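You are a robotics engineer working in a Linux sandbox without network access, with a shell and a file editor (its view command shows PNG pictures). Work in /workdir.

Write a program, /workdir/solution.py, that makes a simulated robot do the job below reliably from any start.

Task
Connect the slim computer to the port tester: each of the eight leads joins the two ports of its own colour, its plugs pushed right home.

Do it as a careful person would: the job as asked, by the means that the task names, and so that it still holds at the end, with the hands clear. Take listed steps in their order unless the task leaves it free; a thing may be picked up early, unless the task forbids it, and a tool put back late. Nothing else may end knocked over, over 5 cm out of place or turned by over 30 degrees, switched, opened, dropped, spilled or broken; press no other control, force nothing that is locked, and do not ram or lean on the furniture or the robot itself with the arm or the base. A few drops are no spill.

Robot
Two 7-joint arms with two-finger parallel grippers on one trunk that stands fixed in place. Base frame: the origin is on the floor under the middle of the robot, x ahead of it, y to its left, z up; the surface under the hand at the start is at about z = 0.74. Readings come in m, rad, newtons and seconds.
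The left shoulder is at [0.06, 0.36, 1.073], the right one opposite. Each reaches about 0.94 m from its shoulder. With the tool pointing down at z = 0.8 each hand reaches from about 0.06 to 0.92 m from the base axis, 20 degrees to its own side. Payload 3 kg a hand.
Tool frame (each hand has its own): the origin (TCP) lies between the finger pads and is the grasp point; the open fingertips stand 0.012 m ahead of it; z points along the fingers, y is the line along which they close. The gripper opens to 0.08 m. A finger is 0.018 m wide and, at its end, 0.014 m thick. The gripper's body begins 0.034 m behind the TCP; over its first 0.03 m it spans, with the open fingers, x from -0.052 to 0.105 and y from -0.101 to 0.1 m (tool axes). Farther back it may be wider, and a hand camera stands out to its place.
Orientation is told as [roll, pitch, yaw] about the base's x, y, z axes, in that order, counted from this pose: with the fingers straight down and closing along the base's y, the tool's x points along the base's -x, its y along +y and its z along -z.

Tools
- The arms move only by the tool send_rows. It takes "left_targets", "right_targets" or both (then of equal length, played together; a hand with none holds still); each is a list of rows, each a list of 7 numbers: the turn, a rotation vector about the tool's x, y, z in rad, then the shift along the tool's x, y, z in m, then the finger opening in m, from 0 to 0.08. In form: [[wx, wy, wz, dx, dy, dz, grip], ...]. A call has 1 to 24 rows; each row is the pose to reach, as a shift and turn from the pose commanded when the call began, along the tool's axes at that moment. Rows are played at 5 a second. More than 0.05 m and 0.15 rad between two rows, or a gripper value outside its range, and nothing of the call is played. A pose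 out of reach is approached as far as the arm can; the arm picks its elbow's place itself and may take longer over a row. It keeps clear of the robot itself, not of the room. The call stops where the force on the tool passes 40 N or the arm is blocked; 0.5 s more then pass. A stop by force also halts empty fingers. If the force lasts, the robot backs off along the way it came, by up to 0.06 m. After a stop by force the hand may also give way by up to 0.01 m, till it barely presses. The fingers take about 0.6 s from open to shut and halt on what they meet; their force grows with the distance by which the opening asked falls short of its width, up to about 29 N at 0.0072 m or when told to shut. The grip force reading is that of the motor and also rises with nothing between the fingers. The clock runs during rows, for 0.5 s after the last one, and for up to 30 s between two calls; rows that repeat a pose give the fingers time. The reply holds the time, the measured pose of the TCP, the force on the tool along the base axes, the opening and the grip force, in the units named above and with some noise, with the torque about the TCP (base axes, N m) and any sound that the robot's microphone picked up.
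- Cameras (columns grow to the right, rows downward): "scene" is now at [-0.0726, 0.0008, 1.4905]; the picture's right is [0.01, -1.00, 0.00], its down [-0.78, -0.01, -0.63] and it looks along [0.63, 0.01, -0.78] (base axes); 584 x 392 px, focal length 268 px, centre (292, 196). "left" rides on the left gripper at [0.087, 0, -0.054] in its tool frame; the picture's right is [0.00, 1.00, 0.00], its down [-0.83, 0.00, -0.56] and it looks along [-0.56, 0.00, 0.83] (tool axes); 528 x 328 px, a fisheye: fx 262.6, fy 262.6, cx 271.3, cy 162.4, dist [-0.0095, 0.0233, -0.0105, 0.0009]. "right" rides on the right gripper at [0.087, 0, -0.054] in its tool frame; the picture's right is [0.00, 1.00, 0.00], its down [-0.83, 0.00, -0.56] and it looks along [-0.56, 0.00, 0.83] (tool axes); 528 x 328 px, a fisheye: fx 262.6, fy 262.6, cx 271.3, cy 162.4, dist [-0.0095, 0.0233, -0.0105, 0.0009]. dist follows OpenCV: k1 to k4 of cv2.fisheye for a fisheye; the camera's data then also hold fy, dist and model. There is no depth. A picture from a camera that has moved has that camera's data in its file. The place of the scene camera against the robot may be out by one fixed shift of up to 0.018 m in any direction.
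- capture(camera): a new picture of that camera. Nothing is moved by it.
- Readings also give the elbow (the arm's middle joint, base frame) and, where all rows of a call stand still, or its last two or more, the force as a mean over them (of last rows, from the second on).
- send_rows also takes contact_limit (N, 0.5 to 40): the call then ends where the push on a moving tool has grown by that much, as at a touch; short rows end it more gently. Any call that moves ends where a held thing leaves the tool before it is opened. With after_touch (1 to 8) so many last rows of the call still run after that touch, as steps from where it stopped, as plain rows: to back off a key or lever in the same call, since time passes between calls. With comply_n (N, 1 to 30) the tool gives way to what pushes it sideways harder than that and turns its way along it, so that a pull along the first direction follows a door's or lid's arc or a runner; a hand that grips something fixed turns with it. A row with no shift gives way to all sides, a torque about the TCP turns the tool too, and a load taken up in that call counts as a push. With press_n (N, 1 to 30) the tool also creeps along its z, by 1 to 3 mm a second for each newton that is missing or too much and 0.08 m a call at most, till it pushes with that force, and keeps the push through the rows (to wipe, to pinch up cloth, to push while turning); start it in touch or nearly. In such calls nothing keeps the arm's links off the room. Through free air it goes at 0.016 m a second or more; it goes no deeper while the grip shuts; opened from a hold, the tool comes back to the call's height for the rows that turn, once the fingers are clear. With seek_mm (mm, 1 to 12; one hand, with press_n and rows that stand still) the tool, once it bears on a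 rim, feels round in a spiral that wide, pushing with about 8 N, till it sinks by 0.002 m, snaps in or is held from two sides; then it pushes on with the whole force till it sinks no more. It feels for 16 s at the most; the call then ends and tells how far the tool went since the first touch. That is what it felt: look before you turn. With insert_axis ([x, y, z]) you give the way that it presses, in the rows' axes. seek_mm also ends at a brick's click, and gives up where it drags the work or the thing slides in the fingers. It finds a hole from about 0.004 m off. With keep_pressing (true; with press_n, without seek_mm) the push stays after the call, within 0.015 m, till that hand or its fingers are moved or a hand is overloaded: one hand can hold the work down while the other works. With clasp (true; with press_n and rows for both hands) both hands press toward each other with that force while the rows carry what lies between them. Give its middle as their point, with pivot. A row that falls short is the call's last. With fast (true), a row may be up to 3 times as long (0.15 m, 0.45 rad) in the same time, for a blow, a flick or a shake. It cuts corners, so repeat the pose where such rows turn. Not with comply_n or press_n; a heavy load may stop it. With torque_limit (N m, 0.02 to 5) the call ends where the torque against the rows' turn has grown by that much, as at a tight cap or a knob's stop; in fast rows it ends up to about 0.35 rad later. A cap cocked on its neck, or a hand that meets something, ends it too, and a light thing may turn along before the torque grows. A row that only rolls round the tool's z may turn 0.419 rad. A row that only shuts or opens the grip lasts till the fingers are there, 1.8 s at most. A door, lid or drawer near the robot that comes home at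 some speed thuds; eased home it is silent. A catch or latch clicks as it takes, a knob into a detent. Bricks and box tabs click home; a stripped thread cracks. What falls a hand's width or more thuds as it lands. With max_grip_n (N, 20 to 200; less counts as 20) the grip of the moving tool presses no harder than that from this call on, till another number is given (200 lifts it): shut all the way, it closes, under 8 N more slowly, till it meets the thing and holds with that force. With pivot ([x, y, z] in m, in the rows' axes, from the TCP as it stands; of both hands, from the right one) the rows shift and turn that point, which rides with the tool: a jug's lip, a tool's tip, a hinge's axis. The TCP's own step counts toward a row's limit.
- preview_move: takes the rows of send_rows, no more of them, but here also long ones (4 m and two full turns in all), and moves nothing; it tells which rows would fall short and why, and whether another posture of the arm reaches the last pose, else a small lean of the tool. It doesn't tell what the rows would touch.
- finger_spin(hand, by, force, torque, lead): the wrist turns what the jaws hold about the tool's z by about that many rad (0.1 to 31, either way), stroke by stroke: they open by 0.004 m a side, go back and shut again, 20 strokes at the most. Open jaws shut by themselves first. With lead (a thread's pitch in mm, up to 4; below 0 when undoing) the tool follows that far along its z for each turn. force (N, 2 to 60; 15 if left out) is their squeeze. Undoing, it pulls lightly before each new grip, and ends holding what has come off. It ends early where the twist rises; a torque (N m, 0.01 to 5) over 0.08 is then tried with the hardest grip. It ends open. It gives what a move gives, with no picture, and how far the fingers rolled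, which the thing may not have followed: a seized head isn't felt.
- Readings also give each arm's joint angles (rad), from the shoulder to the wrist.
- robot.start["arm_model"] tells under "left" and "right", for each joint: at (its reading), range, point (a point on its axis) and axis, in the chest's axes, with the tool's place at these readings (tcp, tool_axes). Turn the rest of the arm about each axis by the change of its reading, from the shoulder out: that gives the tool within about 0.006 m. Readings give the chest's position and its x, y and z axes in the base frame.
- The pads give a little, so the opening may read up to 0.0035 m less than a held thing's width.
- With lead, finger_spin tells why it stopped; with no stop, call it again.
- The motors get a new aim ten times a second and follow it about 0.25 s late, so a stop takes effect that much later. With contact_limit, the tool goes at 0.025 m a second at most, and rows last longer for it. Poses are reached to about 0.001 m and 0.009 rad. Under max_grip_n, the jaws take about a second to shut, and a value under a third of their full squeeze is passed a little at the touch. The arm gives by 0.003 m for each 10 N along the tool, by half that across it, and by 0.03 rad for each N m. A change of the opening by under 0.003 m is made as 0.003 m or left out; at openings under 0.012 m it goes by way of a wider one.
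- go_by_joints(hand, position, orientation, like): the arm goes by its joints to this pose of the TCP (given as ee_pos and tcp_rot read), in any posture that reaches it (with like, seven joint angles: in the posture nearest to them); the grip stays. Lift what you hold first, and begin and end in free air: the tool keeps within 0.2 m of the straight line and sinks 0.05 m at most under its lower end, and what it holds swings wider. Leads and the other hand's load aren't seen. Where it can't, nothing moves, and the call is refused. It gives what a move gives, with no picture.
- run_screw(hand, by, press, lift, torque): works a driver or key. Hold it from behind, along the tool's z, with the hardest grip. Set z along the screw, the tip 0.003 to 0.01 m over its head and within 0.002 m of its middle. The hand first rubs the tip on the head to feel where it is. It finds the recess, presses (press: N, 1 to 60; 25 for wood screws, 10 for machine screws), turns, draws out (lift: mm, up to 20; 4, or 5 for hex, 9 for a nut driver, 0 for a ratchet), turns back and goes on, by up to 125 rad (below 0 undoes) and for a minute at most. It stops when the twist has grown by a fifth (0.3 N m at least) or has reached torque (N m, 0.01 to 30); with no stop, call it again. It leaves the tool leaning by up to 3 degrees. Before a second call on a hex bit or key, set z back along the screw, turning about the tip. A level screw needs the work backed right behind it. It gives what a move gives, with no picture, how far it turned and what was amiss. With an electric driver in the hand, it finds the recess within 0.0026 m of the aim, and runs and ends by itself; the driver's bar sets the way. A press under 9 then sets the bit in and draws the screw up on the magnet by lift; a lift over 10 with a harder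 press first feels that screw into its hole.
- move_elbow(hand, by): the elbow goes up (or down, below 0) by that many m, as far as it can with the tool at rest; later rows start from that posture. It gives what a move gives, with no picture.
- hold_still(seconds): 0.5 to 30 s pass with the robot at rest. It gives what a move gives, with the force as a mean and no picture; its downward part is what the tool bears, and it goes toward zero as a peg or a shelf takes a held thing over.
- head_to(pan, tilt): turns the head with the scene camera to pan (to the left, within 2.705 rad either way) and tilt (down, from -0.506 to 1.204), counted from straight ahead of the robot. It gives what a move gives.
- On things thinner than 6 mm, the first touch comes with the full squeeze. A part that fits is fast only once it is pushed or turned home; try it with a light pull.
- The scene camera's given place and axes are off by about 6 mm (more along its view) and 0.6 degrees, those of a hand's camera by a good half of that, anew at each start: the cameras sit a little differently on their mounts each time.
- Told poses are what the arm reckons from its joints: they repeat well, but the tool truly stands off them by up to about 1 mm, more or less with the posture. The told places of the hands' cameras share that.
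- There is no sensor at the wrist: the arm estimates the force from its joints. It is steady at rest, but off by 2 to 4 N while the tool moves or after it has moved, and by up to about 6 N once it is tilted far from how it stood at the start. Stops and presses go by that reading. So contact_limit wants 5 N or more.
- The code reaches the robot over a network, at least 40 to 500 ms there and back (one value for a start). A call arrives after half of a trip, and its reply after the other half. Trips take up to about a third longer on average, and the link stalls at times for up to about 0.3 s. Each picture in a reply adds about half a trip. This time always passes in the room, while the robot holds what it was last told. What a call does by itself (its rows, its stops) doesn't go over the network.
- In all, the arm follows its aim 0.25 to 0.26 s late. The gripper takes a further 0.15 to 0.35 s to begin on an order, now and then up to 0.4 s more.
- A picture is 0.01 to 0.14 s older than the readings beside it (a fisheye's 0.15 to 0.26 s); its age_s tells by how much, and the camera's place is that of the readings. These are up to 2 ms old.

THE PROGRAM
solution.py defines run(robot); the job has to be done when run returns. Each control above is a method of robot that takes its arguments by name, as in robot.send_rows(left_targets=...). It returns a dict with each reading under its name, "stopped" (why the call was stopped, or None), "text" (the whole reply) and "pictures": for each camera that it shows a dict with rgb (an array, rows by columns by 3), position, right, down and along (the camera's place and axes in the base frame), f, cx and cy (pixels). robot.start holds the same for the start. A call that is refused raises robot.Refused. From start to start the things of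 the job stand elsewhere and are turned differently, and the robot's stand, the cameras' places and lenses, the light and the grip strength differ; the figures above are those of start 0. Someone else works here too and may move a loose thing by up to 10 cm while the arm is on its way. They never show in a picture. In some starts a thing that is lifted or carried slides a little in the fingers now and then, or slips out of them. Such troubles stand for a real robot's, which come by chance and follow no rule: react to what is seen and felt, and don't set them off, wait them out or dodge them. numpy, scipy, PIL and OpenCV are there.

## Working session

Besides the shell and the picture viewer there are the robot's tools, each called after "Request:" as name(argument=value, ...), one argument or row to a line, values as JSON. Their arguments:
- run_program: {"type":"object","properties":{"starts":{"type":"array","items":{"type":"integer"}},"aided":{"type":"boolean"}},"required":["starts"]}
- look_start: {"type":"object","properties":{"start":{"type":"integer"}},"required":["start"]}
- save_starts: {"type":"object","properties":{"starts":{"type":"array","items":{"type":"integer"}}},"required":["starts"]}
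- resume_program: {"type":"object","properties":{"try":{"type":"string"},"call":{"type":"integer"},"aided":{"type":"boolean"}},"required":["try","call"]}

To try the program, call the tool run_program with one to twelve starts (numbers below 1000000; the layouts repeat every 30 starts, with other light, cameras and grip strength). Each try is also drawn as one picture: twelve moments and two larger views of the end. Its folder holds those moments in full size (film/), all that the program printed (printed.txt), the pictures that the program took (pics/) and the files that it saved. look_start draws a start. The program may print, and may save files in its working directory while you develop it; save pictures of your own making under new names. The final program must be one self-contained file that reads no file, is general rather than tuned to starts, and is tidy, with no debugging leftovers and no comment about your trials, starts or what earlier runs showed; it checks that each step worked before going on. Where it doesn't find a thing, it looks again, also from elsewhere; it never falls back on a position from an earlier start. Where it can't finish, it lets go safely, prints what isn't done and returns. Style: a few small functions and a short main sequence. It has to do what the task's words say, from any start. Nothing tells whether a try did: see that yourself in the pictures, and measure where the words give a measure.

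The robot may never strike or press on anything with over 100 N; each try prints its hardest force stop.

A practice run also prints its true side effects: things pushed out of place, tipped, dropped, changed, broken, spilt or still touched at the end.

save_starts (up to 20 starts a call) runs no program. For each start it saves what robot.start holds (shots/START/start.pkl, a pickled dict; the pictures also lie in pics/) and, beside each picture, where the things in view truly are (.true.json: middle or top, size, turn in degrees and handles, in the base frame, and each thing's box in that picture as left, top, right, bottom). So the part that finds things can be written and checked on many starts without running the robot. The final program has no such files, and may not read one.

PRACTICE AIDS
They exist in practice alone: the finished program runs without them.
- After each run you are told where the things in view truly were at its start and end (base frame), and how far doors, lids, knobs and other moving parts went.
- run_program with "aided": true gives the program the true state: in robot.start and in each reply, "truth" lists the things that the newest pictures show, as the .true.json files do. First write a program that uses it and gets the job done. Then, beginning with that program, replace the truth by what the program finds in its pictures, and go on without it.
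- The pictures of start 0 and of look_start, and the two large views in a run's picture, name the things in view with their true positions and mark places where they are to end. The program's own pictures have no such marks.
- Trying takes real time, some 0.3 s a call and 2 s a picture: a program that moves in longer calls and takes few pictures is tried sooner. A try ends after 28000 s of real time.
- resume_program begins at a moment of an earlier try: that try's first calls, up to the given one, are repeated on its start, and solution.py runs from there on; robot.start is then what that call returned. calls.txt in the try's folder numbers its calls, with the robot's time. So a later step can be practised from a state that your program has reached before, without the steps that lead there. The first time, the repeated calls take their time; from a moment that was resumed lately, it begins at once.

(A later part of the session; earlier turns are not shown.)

```bash
cd /workdir; cat dev/p3_plug.py dev/p4_hand.py dev/p5_look.py
```

```text
# ---------------------------------------------------------------- the leads

Plug = namedtuple("Plug", "colour frame score")


class Plan:
    """The table from straight above, each spot from the nearest view: what colour of lead lies where."""

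    def __init__(self, views, frame, xs, ys, step):
        self.frame = pose(*frame[:2, 3], TABLE + 0.007, yaw=heading(frame))
        self.step, self.corner = step, np.array([xs[0], ys[0]])
        xs, ys = np.arange(*xs, step), np.arange(*ys, step)
        self.points = place(self.frame, grid(xs, ys, [0])).reshape(len(xs), -1, 3)
        self.rgb = np.zeros(self.points.shape, np.float32); self.sum = 1e-30  # dbg
        likes, nearness = zip(*map(self.redraw, views))
        self.seen = np.float32(sum(nearness) > 0)
        self.like = sum(like * near[..., None] for like, near in zip(likes, nearness)) / (sum(nearness) + 1e-30)[..., None]
        disc = cv2.getStructuringElement(cv2.MORPH_ELLIPSE, (round(0.007 / step),) * 2)
        self.thick = cv2.morphologyEx(self.like, cv2.MORPH_OPEN, disc)

    def redraw(self, view):
        pixels = view.project(self.points)
        seen = view.shows(pixels)
        u, v = pixels[seen].T.astype(int)
        seen[seen] = view.hidden[v, u] == 0
        rgb = np.clip(view.sample(pixels), 0, 255)
        away = np.linalg.norm(self.points[..., :2] - view.frame[:2, 3], axis=2)
        grey = table_grey(rgb[seen & (away < 0.25)])
        light = np.where(seen & (abs(chroma(rgb / grey)) < 0.06), rgb[..., 0] / grey[0], 1)
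        sparse = percentile_filter(light[::8, ::8], 65, 13).clip(0.7, 1.3)
        light = cv2.resize(cv2.blur(sparse, (5, 5)), light.shape[::-1])
        w = (seen * np.exp(-away / 0.015))[..., None]; self.rgb = self.rgb + w * rgb; self.sum = self.sum + w  # dbg
        return likeness(rgb, light[..., None] * grey), np.float32(seen * np.exp(-away / 0.015))

    def cells(self, points):
        return ((local(self.frame, points)[..., 1::-1] - self.corner[::-1]) / self.step).astype(np.float32)

    def mark(self, plug):
        """Enter a plug's metal tip, which has no colour of its own, among the thick things."""
        kind, outline = KINDS[plug.colour], np.zeros(self.seen.shape, np.uint8)
        corners = place(plug.frame, grid([-0.005, kind.tip], np.array([-0.5, 0.5]) * (kind.width - 0.004), [0]))
        cv2.fillConvexPoly(outline, cv2.convexHull(np.int32(self.cells(corners))), 1)
        self.thick[outline > 0, COLOURS.index(plug.colour)] = 1

    def read(self, layer, points):
        cells = self.cells(points)
        found = cv2.remap(layer, cells.reshape(len(cells), -1, 2), None, cv2.INTER_LINEAR)
        return found.reshape(points.shape[:-1] + layer.shape[2:])

    def foreign(self, layer, colour, points):
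        """How much a layer shows of the other colours at these points."""
        return np.delete(self.read(layer, points), COLOURS.index(colour), -1).max(-1)

    def shows(self, plug):
        around = place(plug.frame, grid([-0.025, -0.012, 0.002], [-0.004, 0.004], [0]))
        return self.read(self.seen, around).min() > 0.5


def match_plug(plan, colour, middle):
    """The plug that best explains a thick spot of its colour."""
    kind, layer = KINDS[colour], np.ascontiguousarray(plan.like[..., COLOURS.index(colour)])
    xs, half = np.linspace(-kind.body / 2 + 0.002, kind.body / 2 - 0.002, 6), kind.width / 2
    body = grid(xs, np.linspace(0.002 - half, half - 0.002, 3), [0])
    flanks = grid(xs, [-half - 0.005, half + 0.005], [0])
    ahead = grid(kind.body / 2 + np.array([0.005, 0.012, 0.019]), [-0.003, 0, 0.003], [0])
    shoulders = grid(-kind.body / 2 - np.array([0.012, 0.018]), [-0.007, 0.007], [0])
    cable = grid(-kind.body / 2 - np.array([0.008, 0.016, 0.024, 0.032]), [-0.002, 0, 0.002], [0])
    best = Plug(colour, pose(*middle), -1)
    for yaws, reach in ((np.arange(0, 6.28, 0.2), 0.01), (np.linspace(-0.12, 0.12, 9), 0.002)):
        frames = np.array([best.frame @ pose(yaw=yaw) for yaw in yaws])
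        shifts = grid(np.linspace(-reach, reach, 9), np.linspace(-0.002, 0.002, 3), [0])

        def found(marks):
            points = np.einsum("fij,spj->fspi", frames[:, :3, :3], shifts[:, None] + marks) + best.frame[:3, 3]
            return plan.read(layer, points)

        trail = found(cable).reshape(len(yaws), -1, 4, 3).max(-1).mean(-1)
        score = (found(body).mean(-1) + 0.5 * trail - found(flanks).mean(-1)
                 - 0.7 * found(ahead).mean(-1) - 0.5 * found(shoulders).mean(-1))
        i, j = np.unravel_index(score.argmax(), score.shape)
        best = Plug(colour, frames[i] @ pose(*shifts[j]), float(score[i, j]))
    frame = best.frame @ pose(kind.body / 2)
    frame[2, 3] = TABLE + kind.height / 2
    return best._replace(frame=frame)


def find_plugs(plan, colours):
    plugs, cells = [], round(0.03 / plan.step)
    for colour in colours:
        thick = cv2.GaussianBlur(plan.like[..., COLOURS.index(colour)], (0, 0), 0.004 / plan.step)
        for _ in range(12):
            row, column = np.unravel_index(thick.argmax(), thick.shape)
            if thick[row, column] < 0.45:
                break
            plugs.append(match_plug(plan, colour, plan.points[row, column]))
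            cv2.circle(thick, (int(column), int(row)), cells, 0, -1)
    return [plug for plug in plugs if plug.score > 0.8 and plan.shows(plug)]


def plug_corners(kind):
    """The corners of a plug's body: a cylinder or a cuboid, with bevelled edges."""
    if kind.round:
        ring = np.exp(1j * np.arange(16) * np.pi / 8) * kind.width / 2
        return np.array([(x, at.real, at.imag) for x in (-0.0003, 0.0003 - kind.body) for at in ring])
    half = np.array([kind.body, kind.width, kind.height]) / 2
    signs = grid(*[[-1, 1]] * 3)
    return (signs[:, None] * (half - 0.0012 * (1 - np.eye(3)))).reshape(-1, 3) - (kind.body / 2, 0, 0)


def plug_edges(view, plug, reach):
    """Points on the outline of a plug's body (its frame), with the pixel and the normal seen for each."""
    kind = KINDS[plug.colour]
    corners = plug_corners(kind)
    flat = view.project(place(plug.frame, corners))
    ring = cv2.convexHull(np.float32(flat), returnPoints=False)[:, 0]
    ring = np.r_[ring, ring[0]]
    lengths = np.r_[0, np.linalg.norm(np.diff(flat[ring], axis=0), axis=1).cumsum()]
    marks = np.arange(0.5, 64) / 64 * lengths[-1]
    points = np.stack([np.interp(marks, lengths, corners[ring, i]) for i in range(3)], 1)
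    along = np.diff(flat[ring], axis=0)[np.searchsorted(lengths, marks) - 1]
    normals = along[:, ::-1] * (1, -1) / np.linalg.norm(along, axis=1, keepdims=True)
    pixels = view.project(place(plug.frame, points))
    normals *= np.sign(((pixels - flat.mean(0)) * normals).sum(1))[:, None]
    steps = np.arange(-reach, reach + 0.1, 0.25)
    profile = view.sample(pixels[:, None] + steps[:, None] * normals[:, None])
    around = view.colour_at(place(plug.frame, grid(np.linspace(-0.06, 0.03, 12), np.linspace(-0.05, 0.05, 12), [0])))
    light = (profile / table_grey(around)).mean(-1)
    body = {"black": -1.5 * light.clip(0, 0.8), "white": 2 * np.log(light.clip(0.7))}.get(plug.colour)
    if body is None:
        body = likeness(profile, table_grey(around))[..., COLOURS.index(plug.colour)]
    fall = np.maximum(-gaussian_filter1d(body, 2, order=1, mode="nearest"), 1e-6)
    offset = fall ** 4 @ steps / (fall ** 4).sum(1)
    beside_relief = (points[:, 0] > 0.0013 - kind.body) | (abs(points[:, 1]) > 0.0045)
    good = (fall.max(1) > 0.025) & (abs(offset) < 0.8 * reach) & beside_relief
    return points[good], (pixels + offset[:, None] * normals)[good], normals[good]


def fit_plug(views, plug):
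    """The plug fitted to its outline in several views; its score is the share of the outline found."""
    fits = [fit_outline(views, plug._replace(frame=plug.frame @ pose(ahead))) for ahead in (0.002, -0.004)]
    return max(fits, key=lambda fit: fit.score)


def fit_outline(views, plug):
    spread = [3e-3, 3e-3, 2e-3, 1e-4 if KINDS[plug.colour].round else 0.08, 0.06, 0.1, 0.5]
    guess, change = plug.frame, np.zeros(7)
    for reach in (8, 6, 4, 3):
        edges = [plug_edges(view, plug, reach) for view in views]

        def misfit(x):
            return np.concatenate([edge_misfit(v, guess @ twist(x[:6]), e) + 4 * x[6] for v, e in zip(views, edges)]) / reach

        change = solve(misfit, spread, change, rounds=3)
        plug = Plug(plug.colour, guess @ twist(change[:6]), (abs(misfit(change)) < 1.5).sum() / 64 / len(views))
    return plug
# ---------------------------------------------------------------- the hands

POSTURE = [-0.7, -0.3, 0.8, 2.3, 0.35, 0.9, -0.3]
HULL = np.vstack([grid([-0.016, 0.016], np.linspace(-0.095, 0.095, 13), [0.033]),
                  grid([-0.025, 0.025], np.linspace(-0.103, 0.103, 13), [0.052]),
                  grid([-0.032, 0.032], np.linspace(-0.103, 0.103, 13), [0.075]),
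                  grid([-0.088, -0.05, 0.03, 0.054], [-0.024, 0, 0.024], [0.044]),
                  grid([-0.107], [-0.024, 0, 0.024], [0.062]),
                  grid([-0.01, 0.01], [-0.027, 0.027], [-0.012, 0.005]), grid([-0.01, 0.01], [-0.04, 0.04], [0.02])])


class Hand:
    """One arm with its camera and its box. Its frame has x ahead of the camera and z up the hand."""

    def __init__(self, robot, side):
        self.robot, self.side, self.out = robot, side, 1 if side == "left" else -1
        self.shoulder = pose(*robot.start["arm_model"][side]["point"][0])
        self.other, self.mount, self.box, self.order, self.home = None, np.zeros(6), None, [], set()
        self.grip, self.held, self.heard = OPEN, None, ""
        self.read(robot.start)
        self.aim = self.tool

    def read(self, reply):
        self.tool = pose(*reply[f"{self.side}_ee_pos"], *reply[f"{self.side}_tcp_rot"])
        self.force = np.array(reply[f"{self.side}_wrist_force"])
        self.width, self.joints = reply[f"{self.side}_width"], np.array(reply[f"{self.side}_joint angles"])
        self.heard += "".join(line for line in reply["text"].splitlines() if line.startswith("heard"))

    def numbers(self, frame):
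        """A pose as six numbers, with the yaw counted within the range of this wrist."""
        roll, pitch, yaw = Rotation.from_matrix(frame[:3, :3]).as_euler("xyz")
        return np.array([*frame[:3, 3], roll, pitch, self.out * (2.7 - (2.7 - self.out * yaw) % (2 * np.pi))])

    def rows(self, frames):
        changes = [between(self.aim @ FINGERS_DOWN, frame @ FINGERS_DOWN) for frame in frames]
        return [[*map(float, change[3:]), *map(float, change[:3]), float(self.grip)] for change in changes]

    def go(self, *frames, **how):
        return move({self: frames}, **how)

    def reach(self, goal):
        """Go to a pose in free air and take out what the arm misses it by."""
        arrived = self.go(goal, step=0.02, rest=1)
        miss = between(self.aim, self.tool)
        if arrived and (np.linalg.norm(miss[:3]) > 0.0009 or np.linalg.norm(miss[3:]) > 0.012):
            self.aim = self.aim @ twist(0.7 * miss)
            arrived = self.go(goal, rest=1)
        return arrived

        self.grip = opening
        return self.go(self.aim, rest=3)

    def above(self, height):
        """The present pose, at least so high over the table."""
        return raised(self.aim, max(TABLE + height - self.aim[2, 3], 0))

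    def look(self):
        view = View(self.robot.capture(camera=self.side)["pictures"][self.side], self.mount)
        for side in (1, -1):
            span = side * (self.width / 2 + np.array([-0.002, FINGER_THICK + 0.003]))
            view.hide(self.tool, [-0.011, 0.011], span, [-FINGER_TIP - 0.002, 0.01])
            view.hide(self.tool, [-0.011, 0.011], span + side * 0.012, [0.006, 0.04])
        return view

    def port(self, colour):
        return self.box @ pose(*SLOTS[self.order.index(colour)])

    def middle(self):
        """The frame on the table between the two boxes' faces."""
        return pose(*(self.box[:2, 3] + self.other.box[:2, 3]) / 2, TABLE, yaw=(heading(self.box) + heading(self.other.box)) / 2)

    def off_shoulder(self, frame, least=0.28):
        """The pose, moved ahead if the arm cannot fold that far."""
        ahead, aside = frame[:2, 3] - self.shoulder[:2, 3]
        return pose(max(np.sqrt(max(least ** 2 - aside ** 2, 0)) - ahead, 0)) @ frame

    def fits(self, frame):
        """Whether the hand can stand at a pose, clear of the boxes, their plugs and the things at the sides."""
        hull = place(frame, HULL)
        for hand in (self, self.other):
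            x, y, z = local(hand.box, hull).T
            if ((x > -0.002) & (x < BOX_DEPTH) & (abs(y) < BOX_WIDTH / 2 + 0.003) & (z < TOP + 0.003)).any():
                return False
            for colour in hand.home:
                x, y, z = local(hand.port(colour), hull).T
                if ((x > -0.034) & (x < 0) & (abs(y) < 0.016) & (z < 0.008)).any():
                    return False
        return 0.225 < apart(frame, self.shoulder) < 0.79 and abs(local(self.middle(), hull)[:, 1]).max() < ROOM + 0.04


def move(routes, step=0.045, rest=0, **limits):
    """Take each hand through its poses, all in step; tell whether they got there."""
    hands = list(routes)
    tracks = {hand: [hand.numbers(hand.aim)] for hand in hands}
    for goals in zip(*routes.values()):
        legs = {hand: hand.numbers(goal) - tracks[hand][-1] for hand, goal in zip(hands, goals)}
        count = max(int(max(np.linalg.norm(leg[:3]) / step, abs(leg[3:]).sum() / 0.14)) + 1 for leg in legs.values())
        for hand, leg in legs.items():
            tracks[hand] += [tracks[hand][-1] + leg * (i + 1) / count for i in range(count)]
    tracks = {hand: [pose(*at) for at in track[1:] + track[-1:] * rest] for hand, track in tracks.items()}
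    for first in range(0, len(tracks[hands[0]]), 24):
        parts = {hand: track[first:first + 24] for hand, track in tracks.items()}
        reply = hands[0].robot.send_rows(**{f"{h.side}_targets": h.rows(part) for h, part in parts.items()}, **limits)
        for hand in hands:
            hand.read(reply)
            short = f"{hand.side} hand out of reach" in reply["text"] and np.linalg.norm(between(parts[hand][-1], hand.tool)) > 0.002
            hand.aim = hand.tool if reply["stopped"] or short else parts[hand][-1]
        if reply["stopped"]:
            return False
    return all(np.allclose(hand.aim, track[-1], atol=0.01) for hand, track in tracks.items())


def park(*hands):
    """Take the hands out of the way, and the arms back to their usual posture."""
    spots = {hand: pose(0.48, hand.out * 0.5, TABLE + 0.28) for hand in hands}
    move({hand: [hand.above(0.2), spot] for hand, spot in spots.items()})
    for hand, spot in spots.items():
        if abs(hand.joints - POSTURE).max() > 0.9:
            hand.read(hand.robot.go_by_joints(hand=hand.side, position=spot[:3, 3].tolist(), orientation=[0, 0, 0], like=POSTURE))
            hand.aim = hand.tool


def study_box(hand, first_look):
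    """Find the hand's box, read its colours and calibrate the camera on it."""
    hand.go(first_look, rest=2)
    box, score = spot_box(hand.look(), pose(*first_look[:2, 3] + (0.12, 0), TABLE + PORT_HEIGHT), wide=True)
    if score < 3 or hand.out * box[1, 3] < 0:
        return False
    views, boxes, order = [], [], None
    for stand in BOX_VIEWS:
        hand.go(level(box) @ pose(*stand), rest=2)
        views.append(hand.look())
        boxes.append(locate_box(views[-1], boxes[0] if boxes else box, order)[0])
        box = pose(*boxes[0][:2, 3], TABLE + PORT_HEIGHT, yaw=heading(boxes[0]))
        order = port_colours(views[0], boxes[0])[0]
    hand.go(hand.above(0.2))
    mount, box, error = calibrate(views, boxes)
    note(hand.side, round(score, 1), "".join(c[:3] for c in order), np.round(mount * 1000, 1), hand.numbers(box), round(error, 2), [round(float(agreement(v, box, order)), 1) for v in views])  # dbg
    if error < 0.45 and agreement(views[0], box, order) > 0.3 and abs(box[2, 3] - TABLE - PORT_HEIGHT) < 0.01:
        hand.mount, hand.box, hand.order = mount, box, order
    return hand.box is not None


def follow_box(hand, view):
    """Bring the box's frame up to date; tell whether the view shows the box."""
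    box, support = fit_box(view, hand.box, KNOWN_BOX)
    if support < 90 or agreement(view, box, hand.order) < 0.25:
        box, support = locate_box(view, hand.box, hand.order, wide=True)
    note("box", hand.side, support, np.round(between(hand.box, box) * 1000, 1), round(float(agreement(view, box, hand.order)), 2))  # dbg
    if support < 70 or agreement(view, box, hand.order) < 0.25:
        return False
    hand.box = box
    return True
# ---------------------------------------------------------------- looking at the table

def table_plan(hand, views, frame, xs, ys, step):
    """A plan of the table and the plugs on it, leaving out the boxes and what is plugged into them."""
    for view in views:
        for owner in (hand, hand.other):
            view.hide(owner.box, [-0.002, BOX_DEPTH], np.linspace(-0.5, 0.5, 5) * BOX_WIDTH, [0.003 - PORT_HEIGHT, TOP])
            for colour in owner.home:
                view.hide(owner.port(colour), [-0.04, 0], np.array([-0.5, 0.5]) * (KINDS[colour].width + 0.003), [-0.007, 0.007])
    plan = Plan(views, frame, xs, ys, step)
    plugs = sorted(find_plugs(plan, COLOURS), key=lambda plug: -plug.score)
    plugs = [plug for plug in plugs if abs(local(hand.middle(), plug.frame[:3, 3])[1]) < ROOM + 0.02]
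    for plug in plugs:
        plan.mark(plug)
    dump_plan(plan, plugs)  # dbg
    return plan, plugs


def survey(hands):
    """Look over the whole table with both hands."""
    views = []
    for back in (0.19, 0.03):
        spots = {hand: hand.middle() @ pose(-back, hand.out * 0.25, 0.17, pitch=0.35) for hand in hands}
        for hand in hands:
            hand.grip = OPEN
        move({hand: [hand.above(0.15), spot] for hand, spot in spots.items()}, rest=2)
        views += [hand.look() for hand in hands]
    for hand, view in zip(hands, views[2:]):
        follow_box(hand, view)
    return table_plan(hands[0], views, hands[0].middle(), (-0.37, 0.1), (-ROOM - 0.05, ROOM + 0.05), 0.001)


def examine(hand, plug):
    """Look at a plug from close by, from two sides: its exact pose and a plan of what lies round it."""
    spot, views = pose(*plug.frame[:2, 3], TABLE + 0.1, yaw=heading(plug.frame)), []
    for side in (-1, 1):
        hand.go(hand.off_shoulder(spot @ pose(0.03, side * 0.04, pitch=0.3)), rest=2)
        views.append(hand.look())
    plan, plugs = table_plan(hand, views, spot, (-0.13, 0.06), (-0.08, 0.08), 0.0007)
    for seen in plugs:
        if seen.colour == plug.colour and apart(seen.frame, spot) < 0.04:
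            return settled(fit_plug(views, seen)), plan
    return None, plan


def settled(plug):
    """The plug, laid flat on the table if it was seen to lie nearly so."""
    kind = KINDS[plug.colour]
    ends = place(plug.frame, [(0, 0, 0), (-kind.body, 0, 0)])[:, 2] - TABLE - kind.height / 2
    note("fit", plug.colour, round(plug.score, 2), plug.frame[:3, 3], Rotation.from_matrix(plug.frame[:3, :3]).as_euler("xyz"), np.round(ends * 1000, 1))  # dbg
    if ends.max() > 0.0022:
        return plug
    return plug._replace(frame=pose(*plug.frame[:2, 3], TABLE + kind.height / 2, yaw=heading(plug.frame)))
```

```bash
cd /workdir; cat dev/p6_handle.py dev/p7_main.py dev/dbg.py dev/e7.py dev/mk.sh dev/lg.sh
```

```text
# ---------------------------------------------------------------- handling a plug

Grasp = namedtuple("Grasp", "frame back width crowd")
Rake = namedtuple("Rake", "start end crowd")


def crowding(plan, colour, points):
    """0 where no other lead lies at these points, 1 for a cable and 3 for a plug."""
    plugs, cables = (np.sort(plan.foreign(layer, colour, points))[-6:].mean() for layer in (plan.thick, plan.like))
    return float(2 * ramp(plugs, 0.25, 0.6) + ramp(cables, 0.25, 0.6))


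def grasp_at(plan, plug, back, pitch=0.0):
    """The grasp so far behind a plug's shoulder, and how crowded it is where the fingers come down."""
    kind = KINDS[plug.colour]
    width = kind.width if back < kind.body + FINGER_WIDE / 2 else RELIEF_WIDTH
    centre = place(plug.frame, (-back, 0, 0))
    frame = pose(*centre[:2], centre[2] - kind.height / 2 + FINGER_TIP + 0.0015, yaw=heading(plug.frame))
    beside = width / 2 + np.linspace(0.002, FINGER_THICK + 0.005, 12)
    under = place(frame, grid(np.linspace(-0.011, 0.011, 12), np.r_[-beside, beside], [0]))
    frame = raised(frame, FINGER_WIDE / 2 * abs(np.sin(pitch)) - FINGER_TIP * (1 - np.cos(pitch))) @ pose(pitch=pitch)
    return Grasp(frame, back, width, crowding(plan, plug.colour, under))


def depths_to_hold(hand, colour):
    """Where the fingers may hold a plug so that they pass the plugs beside its port; the best first."""
    kind, slot = KINDS[colour], hand.order.index(colour)
    beside = [KINDS[other] for other in hand.home if abs(hand.order.index(other) - slot) == 1]
    if any(PORT_PITCH - (kind.width + other.width) / 2 < FINGER_THICK + 0.0008 for other in beside):
        return [kind.body + FINGER_WIDE / 2 + 0.002]
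    return [kind.body + shift for shift in (-0.005, -0.009, -0.001, -0.012, 0.002)]


def seize(hand, plug, grasp):
    """Take a plug off the table; tell whether the fingers hold it."""
    kind, at = KINDS[plug.colour], grasp.frame
    hand.grip = grasp.width + 0.007
    hand.go(hand.above(0.09), raised(at, 0.075))
    if not hand.reach(raised(at, 0.016)):
        return False
    hand.go(at, step=0.003, rest=1, contact_limit=9)
    miss = between(at, hand.tool)
    note("down", np.round(miss * 1000, 1), hand.force)  # dbg
    if np.linalg.norm(miss[:3]) > 0.003:
        return False
    frame = plug.frame
    if grasp.width == RELIEF_WIDTH:
        hand.set_grip(RELIEF_WIDTH + 0.003)
        hand.go(hand.aim @ pose(0.0035), step=0.002, rest=1)
        frame = frame @ pose(kind.body + FINGER_WIDE / 2 + local(frame, hand.tool[:3, 3])[0])
    hand.set_grip(0)
    x, _, z, roll, pitch, _ = hand.numbers(np.linalg.inv(hand.tool) @ frame)
    hand.held = Plug(plug.colour, pose(x, 0, z, roll * (grasp.width == RELIEF_WIDTH), pitch), grasp.width)
    note("took", hand.side, plug.colour, hand.width, np.array([x, z, roll, pitch]), hand.force)  # dbg
    hand.look()  # dbg
    return holds(hand) and hand.go(raised(hand.aim, 0.02), step=0.008) and holds(hand)


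def holds(hand):
    return hand.held is not None and -0.002 < hand.width - hand.held.score < 0.0008


def carrying(hand, frame):
    """The hand's pose that puts the held plug at a frame."""
    return frame @ np.linalg.inv(hand.held.frame)


def let_go(hand):
    hand.set_grip(max(hand.width + 0.006, 0.012))
    hand.held = None
    hand.go(raised(hand.aim, 0.02), step=0.008)
    hand.go(hand.above(0.12))


def put_down(hand, spot):
    at = carrying(hand, raised(spot, KINDS[hand.held.colour].height / 2 + 0.001))
    hand.go(hand.above(0.1), raised(at, 0.08), raised(at, 0.02), step=0.03)
    hand.go(at, step=0.004, contact_limit=8)
    let_go(hand)


def free_spot(plan, colour, spots):
    """The one of these frames on the table where a plug has most room round it."""
    def room(layer, enough):
        taken = (np.delete(layer, COLOURS.index(colour), -1).max(-1) > 0.4) | (plan.seen == 0)
        distance = cv2.distanceTransform(np.uint8(~taken), cv2.DIST_L2, 3) * plan.step
        return plan.read(distance, np.array([place(spot, grid([-0.04, -0.02, 0], [0], [0])) for spot in spots])).min(1).clip(0, enough)

    return spots[np.argmax(room(plan.like, 0.04) + room(plan.thick, 0.05))]


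def spots_for(hand, sides):
    """Frames on the table, at these distances to the hand's side, where it can take a plug that points outward."""
    spots = [hand.middle() @ pose(-back, hand.out * side, yaw=hand.out * np.pi / 2) for side in sides for back in np.arange(0.14, 0.295, 0.005)]
    return [spot for spot in spots if hand.fits(spot @ pose(-0.025, 0.015 * hand.out, 0.013)) and hand.fits(spot @ pose(-0.025, -0.015 * hand.out, 0.013))]


def rake_for(hand, plan, plug):
    """Where the fingertips come down behind a plug that is too near a box, and how far they draw it away."""
    kind, box = KINDS[plug.colour], level(min(hand.box, hand.other.box, key=lambda box: apart(box, plug.frame)))
    outline = local(box, place(plug.frame, grid([-0.04, 0], [-kind.width / 2, kind.width / 2], [0])))
    side = local(box, place(plug.frame, (-0.024, 0, 0)))[1]
    behind = min(outline[:, 0].max() + 0.007, -0.0205)
    height = 0.0045 if behind > outline[:, 0].max() else kind.height - 0.003
    way = max(behind + 0.112 - kind.width / 2, 0.03)
    swept = place(box, grid(np.arange(behind - way - kind.width - 0.005, behind + 0.02, 0.002), side + np.linspace(-0.02, 0.03, 12) * hand.out, [0]))
    for pitch in (0, -0.2, -0.4):
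        start = box @ pose(behind, side, TABLE + height - box[2, 3], pitch=pitch) @ pose(FINGER_WIDE / 2, 0, FINGER_TIP)
        if hand.fits(start):
            return Rake(start, pose(*-way * box[:3, 0]) @ start, crowding(plan, plug.colour, swept))
    return None


def rake(hand, stroke):
    hand.grip = 0.006
    hand.go(hand.above(0.11), raised(stroke.start, 0.1))
    if hand.reach(raised(stroke.start, 0.02)):
        hand.go(stroke.start, step=0.004, rest=1)
        note("rake down", np.round(between(stroke.start, hand.tool) * 1000, 1), hand.force)  # dbg
        hand.look()  # dbg
        hand.go(stroke.end, step=0.008, contact_limit=15)
        hand.look()  # dbg
    hand.go(raised(hand.aim @ pose(0.006), 0.01), step=0.005)


def push(hand, home, limit):
    """Push the held plug straight in, step by step; tell how far it is from home."""
    axis, idle, tip = home[:3, 0] * 0 + hand.box[:3, 0], hand.force, KINDS[hand.held.colour].tip
    depth, trim = (hand.aim - home)[:3, 3] @ axis, np.zeros(3)
    for _ in range(16):
        force, miss = (idle - hand.force) @ axis, (hand.tool - home)[:3, 3]
        note("   push", np.round(depth * 1000, 1), np.round(miss @ hand.box[:3, :3] * 1000, 1), np.round(hand.force @ hand.box[:3, :3], 1), hand.width)  # dbg
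        at_rim = miss @ axis < 0.0015 - tip and "snap" not in hand.heard
        if force > (11 if at_rim else 14 if "snap" in hand.heard else limit - 1.5) or miss @ axis > 0.005:
            break
        step = min((limit - force) / 2800, 0.002)
        depth, trim = depth + step, np.clip(trim - 0.3 * (miss - (miss @ axis) * axis), -0.001, 0.001)
        if not hand.go(raised(pose(*depth * axis + trim) @ home, SAG * max(force + 1400 * step, 0)), rest=1):
            break
    return (hand.tool - home)[:3, 3] @ axis


def plug_in(hand):
    """Put the held plug into its port and let go of it; tell whether it snapped home."""
    colour = hand.held.colour
    tip = KINDS[colour].tip
    hand.go(hand.above(0.11), raised(carrying(hand, hand.port(colour) @ pose(-0.025)), 0.065), step=0.03, rest=2)
    if not holds(hand) or not follow_box(hand, hand.look()):
        return False
    hand.heard = ""
    hand.go(carrying(hand, hand.port(colour) @ pose(-tip - 0.008)), step=0.015)
    for offset in ((0, 0), (0, 0.0012), (0, -0.0012), (0.001, 0), (-0.001, 0)):
        port = hand.port(colour) @ pose(0, *offset)
        if not hand.reach(carrying(hand, port @ pose(-tip - 0.002))) or not holds(hand):
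            break
        depth = push(hand, carrying(hand, port), 21)
        hand.go(hand.tool, rest=1)
        note("pushed", hand.side, colour, offset, depth, hand.heard)  # dbg
        if "snap" in hand.heard:
            hand.set_grip(max(hand.width + 0.0031, 0.012))
            hand.held = None
            hand.go(hand.aim @ pose(-0.014), step=0.004)
            hand.go(raised(hand.aim, 0.065), step=0.015, rest=2)
            hand.look()  # dbg
            return True
    hand.go(carrying(hand, hand.port(colour) @ pose(-tip - 0.012)), step=0.005)
    return False
# ---------------------------------------------------------------- the job

Job = namedtuple("Job", "cost hand plug way")


def loose_ends(hands, plugs):
    """For each colour, the plugs seen that still have to go in, each with its hand."""
    ends = {}
    for colour in COLOURS:
        free = [hand for hand in hands if colour not in hand.home]
        seen = [plug for plug in plugs if plug.colour == colour and plug.score > 1][:len(free)]
        seen.sort(key=lambda plug: -plug.frame[1, 3])
        if len(seen) < len(free) and seen and local(hands[0].middle(), seen[0].frame[:3, 3])[1] < 0:
            free = free[::-1]
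        ends[colour] = list(zip(free, seen))
    return ends


def best_grasp(hand, plan, plug):
    """The least crowded grasp that the hand has room for."""
    grasps = [grasp_at(plan, plug, back) for back in depths_to_hold(hand, plug.colour)]
    grasps = [(grasp.crowd + 0.03 * rank, grasp) for rank, grasp in enumerate(grasps) if hand.fits(grasp.frame)]
    return min(grasps, key=lambda pair: pair[0])[1] if grasps else None


def next_job(hands, plan, plugs, tries):
    ends = [end for pair in loose_ends(hands, plugs).values() for end in pair]
    ways = [best_grasp(hand, plan, plug) or rake_for(hand, plan, plug) for hand, plug in ends]
    jobs = []
    for (hand, plug), way in zip(ends, ways):
        back, side, _ = local(hand.middle(), plug.frame[:3, 3])
        cost = 99 if way is None else way.crowd + 1.5 * tries[plug.colour, hand, type(way)] - 4 * abs(side)
        if isinstance(way, Grasp):
            strokes = [local(hand.port(plug.colour), other.start[:3, 3])[1] for other in ways if isinstance(other, Rake)]
            cost += 5 * any(-0.2 < hand.out * stroke < 0.05 for stroke in strokes)
        note("  end", plug.colour, hand.side, round(plug.score, 2), np.round([back, side, heading(plug.frame)], 3), type(way).__name__, way and round(way.crowd, 2), round(cost, 2))  # dbg
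        if way:
            jobs.append(Job(cost, hand, plug, way))
    return min(jobs, key=lambda job: job.cost, default=None)


def do_job(job, plan):
    hand, colour = job.hand, job.plug.colour
    park(hand.other)
    if isinstance(job.way, Rake):
        return rake(hand, job.way)
    plug, near = examine(hand, job.plug)
    grasp = plug and best_grasp(hand, near, plug)
    note("grasp", grasp and np.round(grasp[1:], 3))  # dbg
    if not grasp:
        return
    if not seize(hand, plug, grasp):
        let_go(hand)
    elif plug_in(hand):
        hand.home.add(colour)
    elif holds(hand):
        put_down(hand, free_spot(plan, colour, spots_for(hand, [0.3, 0.27, 0.24])))
    else:
        let_go(hand)


def find_boxes(hands):
    park(*hands)
    for hand in hands:
        looks = [pose(x, hand.out * y, TABLE + 0.26) for x, y in ((0.55, 0.16), (0.62, 0.1), (0.48, 0.22), (0.66, 0.2))]
        found = any(study_box(hand, look) for look in looks)
        park(hand)
        if not found:
            return False
    return True


def run(robot):
    hands = left, right = Hand(robot, "left"), Hand(robot, "right")
    left.other, right.other = right, left
    tries = Counter()
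    if not resumed(hands) and not find_boxes(hands):
        return
    for _ in range(LIMIT):
        plan, plugs = survey(hands)
        job = next_job(hands, plan, plugs, tries)
        if job is None:
            break
        note("JOB", job.hand.side, job.plug.colour, type(job.way).__name__, round(job.cost, 2))  # dbg
        tries[job.plug.colour, job.hand, type(job.way)] += 1
        do_job(job, plan)
        job.hand.go(job.hand.above(0.15)); checkpoint(hands)  # dbg
    park(*hands)
    for hand in hands:
        missing = [colour for colour in COLOURS if colour not in hand.home]
        if missing:
            print(f"Not plugged in on the {hand.side}:", ", ".join(missing))


# ---- development wrapper
import pickle as _pk, time as _tm, traceback as _tb
np.set_printoptions(precision=4, suppress=True, linewidth=170)
_LOG = open("log.txt", "w")
_PICS = {}
_STATE = {"calls": 0, "t": 0.0, "last": {}}
_print = print
def note(*a):
    _print(f"[{_STATE['calls']} t={_STATE['t']:.0f} p{len(_PICS)}]", *a, file=_LOG, flush=True)
class _Spy:
    def __init__(s, r): s._r = r; s.start = r.start; s.Refused = r.Refused; _STATE["last"] = r.start
    def __getattr__(s, name):
        f = getattr(s._r, name)
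        def call(**kw):
            rep = f(**kw); _STATE["calls"] += 1
            if name == "capture":
                c = kw["camera"]; p = dict(rep["pictures"][c]); l = _STATE["last"]
                if c != "scene": p.update(tcp=l[c + "_ee_pos"], rot=l[c + "_tcp_rot"], w=l[c + "_width"])
                p["truth"] = rep.get("truth"); p["side"] = c
                _PICS[f"{len(_PICS)}"] = p
            elif "time" in rep and "left_ee_pos" in rep:
                _STATE["t"] = rep["time"]; _STATE["last"] = rep
                odd = [l for l in rep["text"].split("\n") if l and not l.startswith(("left_", "right_", "time", "chest", "head", "truth", "left j", "right j", "stops so"))]
                if odd: note("   reply:", " | ".join(odd)[:400])
            return rep
        return call
_run = run
def run(robot):
    try: _run(_Spy(robot))
    except Exception: _print(_tb.format_exc()[-1500:])
    finally: _pk.dump(_PICS, open("pics.pkl", "wb"))
print = note
def dump_plan(plan, plugs):
    im = np.uint8(np.clip(plan.rgb / plan.sum, 0, 255)).copy()
    tints = np.array([k.tint for k in KINDS.values()]); tints[0] = (0, 1.4, 1.4)
    im2 = np.uint8(np.clip(plan.like @ tints * 170, 0, 255))
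    im = np.ascontiguousarray(im[::-1, ::-1]); im2 = np.ascontiguousarray(im2[::-1, ::-1])
    for p in plugs:
        kd = KINDS[p.colour]
        uv = np.array(im.shape[1::-1]) - 1 - plan.cells(place(p.frame, [(0, kd.width / 2, 0), (-kd.body, kd.width / 2, 0), (-kd.body, -kd.width / 2, 0), (0, -kd.width / 2, 0), (kd.tip, 0, 0)]))
        cv2.polylines(im2, [np.int32(uv * 8)], True, (255, 255, 255), 1, cv2.LINE_AA, 3)
        cv2.putText(im2, f"{p.colour[:3]}{p.score:.2f}", tuple(np.int32(uv[0] + (-20, -12))), 0, .4, (255, 255, 255), 1)
    tag = "s" if plan.step > 0.0009 else "e"
    cv2.imwrite(f"{tag}{len(_PICS):03d}.jpg", np.hstack([im, im2])[..., ::-1], [1, 92])
def snap_scene(hand):
    if SCENES: hand.robot.capture(camera="scene")
def checkpoint(hands):
    note("CHECKPOINT", _STATE["calls"], [(h.mount.round(6).tolist(), h.numbers(h.box).round(6).tolist(), h.order, sorted(h.home)) for h in hands])
def resumed(hands):
    if not RESUME: return False
    for h, (m, b, o, home) in zip(hands, RESUME):
        h.mount, h.box, h.order, h.home = np.array(m), pose(*b), o, set(home)
    return True


LIMIT, SCENES, RESUME = 22, False, None
#!/bin/bash
cd /workdir
out=""
for f in dev/p[0-9]_*.py; do [ -n "$out" ] && out+=$'\n\n\n'; out+="$(cat $f)"; done
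echo "$out" > tmp/lib.py
cp tmp/lib.py solution.py
[ -n "$1" ] && cat dev/$1.py >> solution.py
cat dev/dbg.py >> solution.py
python3 -m py_compile solution.py
#!/bin/bash
# short log: no ends, no pushes, no survey box lines
grep -v -E "   end|    push|CHECKPOINT|  end |box (left|right) [0-9]{3} \[ *-?[01]\.[0-9]* +-?[01]\.[0-9]* " /workdir/runs/$1/log.txt | sed -E 's/ t=[0-9]+//; s/ +/ /g; s/the commanded pose.*//' | cut -c1-${2:-150}
```

```bash
cd /workdir; cat dev/plans.py dev/sheet.py; cat dev/t_lay.py; ls shots runs
```

```text
import sys,cv2,numpy as np,glob
d=f'runs/{sys.argv[1]}'; kind=sys.argv[2]; f=float(sys.argv[3]); n=int(sys.argv[4]); keys=sys.argv[5:]
half = kind.endswith('h'); kind=kind[0]
fs=[f'{d}/{kind}{int(k):03d}.jpg' for k in keys] or sorted(glob.glob(f'{d}/{kind}[0-9]*.jpg'))
ims=[]
for p in fs:
    im=cv2.imread(p)
    if half: im=im[:,:im.shape[1]//2]
    im=cv2.resize(im,None,fx=f,fy=f,interpolation=cv2.INTER_AREA if f<1 else cv2.INTER_CUBIC); cv2.putText(im,p.split('/')[-1][:-4],(5,20),0,.6,(0,255,255),2); ims.append(im)
h=max(i.shape[0] for i in ims); w=max(i.shape[1] for i in ims)
ims=[cv2.copyMakeBorder(i,0,h-i.shape[0],0,w-i.shape[1],0) for i in ims]
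while len(ims)%n: ims.append(ims[0]*0)
cv2.imwrite('tmp/a.png',np.vstack([np.hstack(ims[i:i+n]) for i in range(0,len(ims),n)]))
import sys,pickle,cv2,numpy as np
P=pickle.load(open(f'runs/{sys.argv[1]}/pics.pkl','rb'))
f=float(sys.argv[2]); n=int(sys.argv[3]); keys=sys.argv[4:] or list(P)
ims=[]
for k in keys:
    im=P[k]['rgb']
    im=im[::-1,::-1] if P[k].get('model') else im[40:368,28:556]
    im=cv2.resize(im,None,fx=f,fy=f,interpolation=cv2.INTER_CUBIC); cv2.putText(im,k,(30,25),0,0.7,(255,255,0),2); ims.append(im)
while len(ims)%n: ims.append(ims[0]*0)
cv2.imwrite('tmp/a.png',np.vstack([np.hstack(ims[i:i+n]) for i in range(0,len(ims),n)])[...,::-1])
import pickle,time,sys
exec(open('tmp/lib.py').read())
np.set_printoptions(precision=3,suppress=True,linewidth=170)
B=pickle.load(open('tmp/boxes.pkl','rb'))
RK={30:'R2',31:'R',32:'R',33:'R',34:'R',35:'R',36:'R',37:'R2',38:'R2',39:'R2',40:'R',41:'R'}
ims=[]
for s in range(30,42):
    P=pickle.load(open(f'runs/008_start{s}/pics.pkl','rb'))
    bl,br=B[s,'L'][0],B[s,RK[s]][0]
    fr=pose(*(bl[:2,3]+br[:2,3])/2,TABLE,yaw=(heading(bl)+heading(br))/2)
    vs=[View(P[k],np.zeros(6)) for k in ('L2','R2')]
    for v in vs:
        for b in (bl,br): v.hide(b,[-0.002, BOX_DEPTH], np.linspace(-0.5, 0.5, 5) * BOX_WIDTH, [0.003 - PORT_HEIGHT, TOP])
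    pl=Plan(vs,fr,(-.22,.05),(-.48,.48),.001); pg=find_plugs(pl,COLOURS)
    im=np.ascontiguousarray(np.uint8(np.clip(pl.rgb/pl.sum,0,255))[::-1,::-1])
    for b in (bl,br):
        for d in (.03,.107):
            uv=np.array(im.shape[1::-1])-1-pl.cells(place(level(b),[(0,.16,0),(-d,.16,0),(-d,-.133,0)] if b is bl else [(0,-.16,0),(-d,-.16,0),(-d,.133,0)]))
            cv2.polylines(im,[np.int32(uv)],False,(255,0,255),1)
    out=[]
    for p in pg:
        if p.score<1.15: continue
        c=place(p.frame,(-.02,0,0)); b,sg=(bl,1) if local(fr,c)[1]>0 else (br,-1)
        x,y,_=local(level(b),c)
        if -x<.11 and sg*y-.133<.03: out.append(f"{'LR'[sg<0]}{p.colour[:3]} d={-x*1000:.0f} e={(sg*y-.133)*1000:.0f}")
    print(s,round(fr[0,3],2),' | '.join(out))
    cv2.putText(im,str(s),(5,25),0,.8,(255,255,0),2); ims.append(im)
cv2.imwrite('tmp/a.png',np.vstack([np.hstack(ims[i:i+2]) for i in range(0,12,2)])[...,::-1])
runs:
002_start1
003_start0
004_start0
005_start0
006_start0
007_start0
008_start30
008_start31
008_start32
008_start33
008_start34
008_start35
008_start36
008_start37
008_start38
008_start39
008_start40
008_start41
009_start31
009_start33
009_start34
010_start31
010_start34
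010_start38
011_start37
012_start67
013_start68
014_start60
015_start60
016_start60
017_start60
017_start64

shots:
0
1
10
11
2
3
4
5
6
7
8
9
```

View /workdir/start0/pics/000_scene.png

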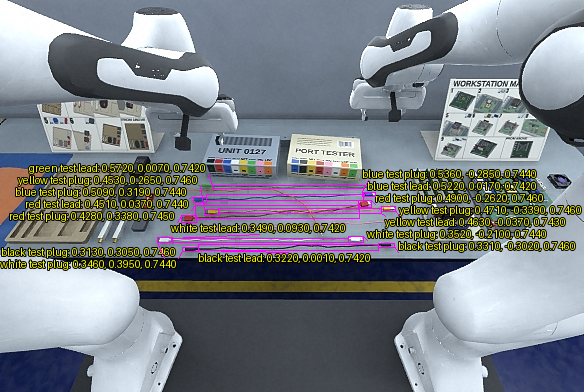

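```bash
cd /workdir; dev/mk.sh e7; python3 dev/t_lay.py
```

```text
30 0.61 Rred d=106 e=11 | Rblu d=58 e=30 | Lgre d=47 e=-16
31 0.77 Lblu d=74 e=-10 | Rgre d=68 e=-34
32 0.61 Lblu d=105 e=-52 | Lyel d=34 e=-132 | Rgre d=35 e=-26
33 0.76 Rblu d=104 e=28
34 0.61 Lblu d=99 e=5 | Rblu d=80 e=19 | Rgre d=67 e=-93 | Lpin d=87 e=-86 | Lora d=24 e=-57
35 0.62 Rblu d=100 e=-71 | Lyel d=63 e=-80 | Lgre d=44 e=7 | Rgre d=28 e=24 | Rora d=40 e=-86
36 0.7 Lblu d=70 e=-31 | Rgre d=55 e=-23
37 0.67 Lblu d=100 e=-51 | Lgre d=62 e=-17
38 0.76 Rgre d=62 e=-102 | Rora d=53 e=-11
39 0.74 Lblu d=60 e=-53 | Lyel d=105 e=-78 | Rgre d=73 e=-71
40 0.6 Lblu d=90 e=-35 | Rgre d=36 e=-47 | Rora d=82 e=-18
41 0.7 Lblu d=57 e=8 | Lyel d=108 e=-35 | Rgre d=44 e=5 | Rora d=39 e=-98
```

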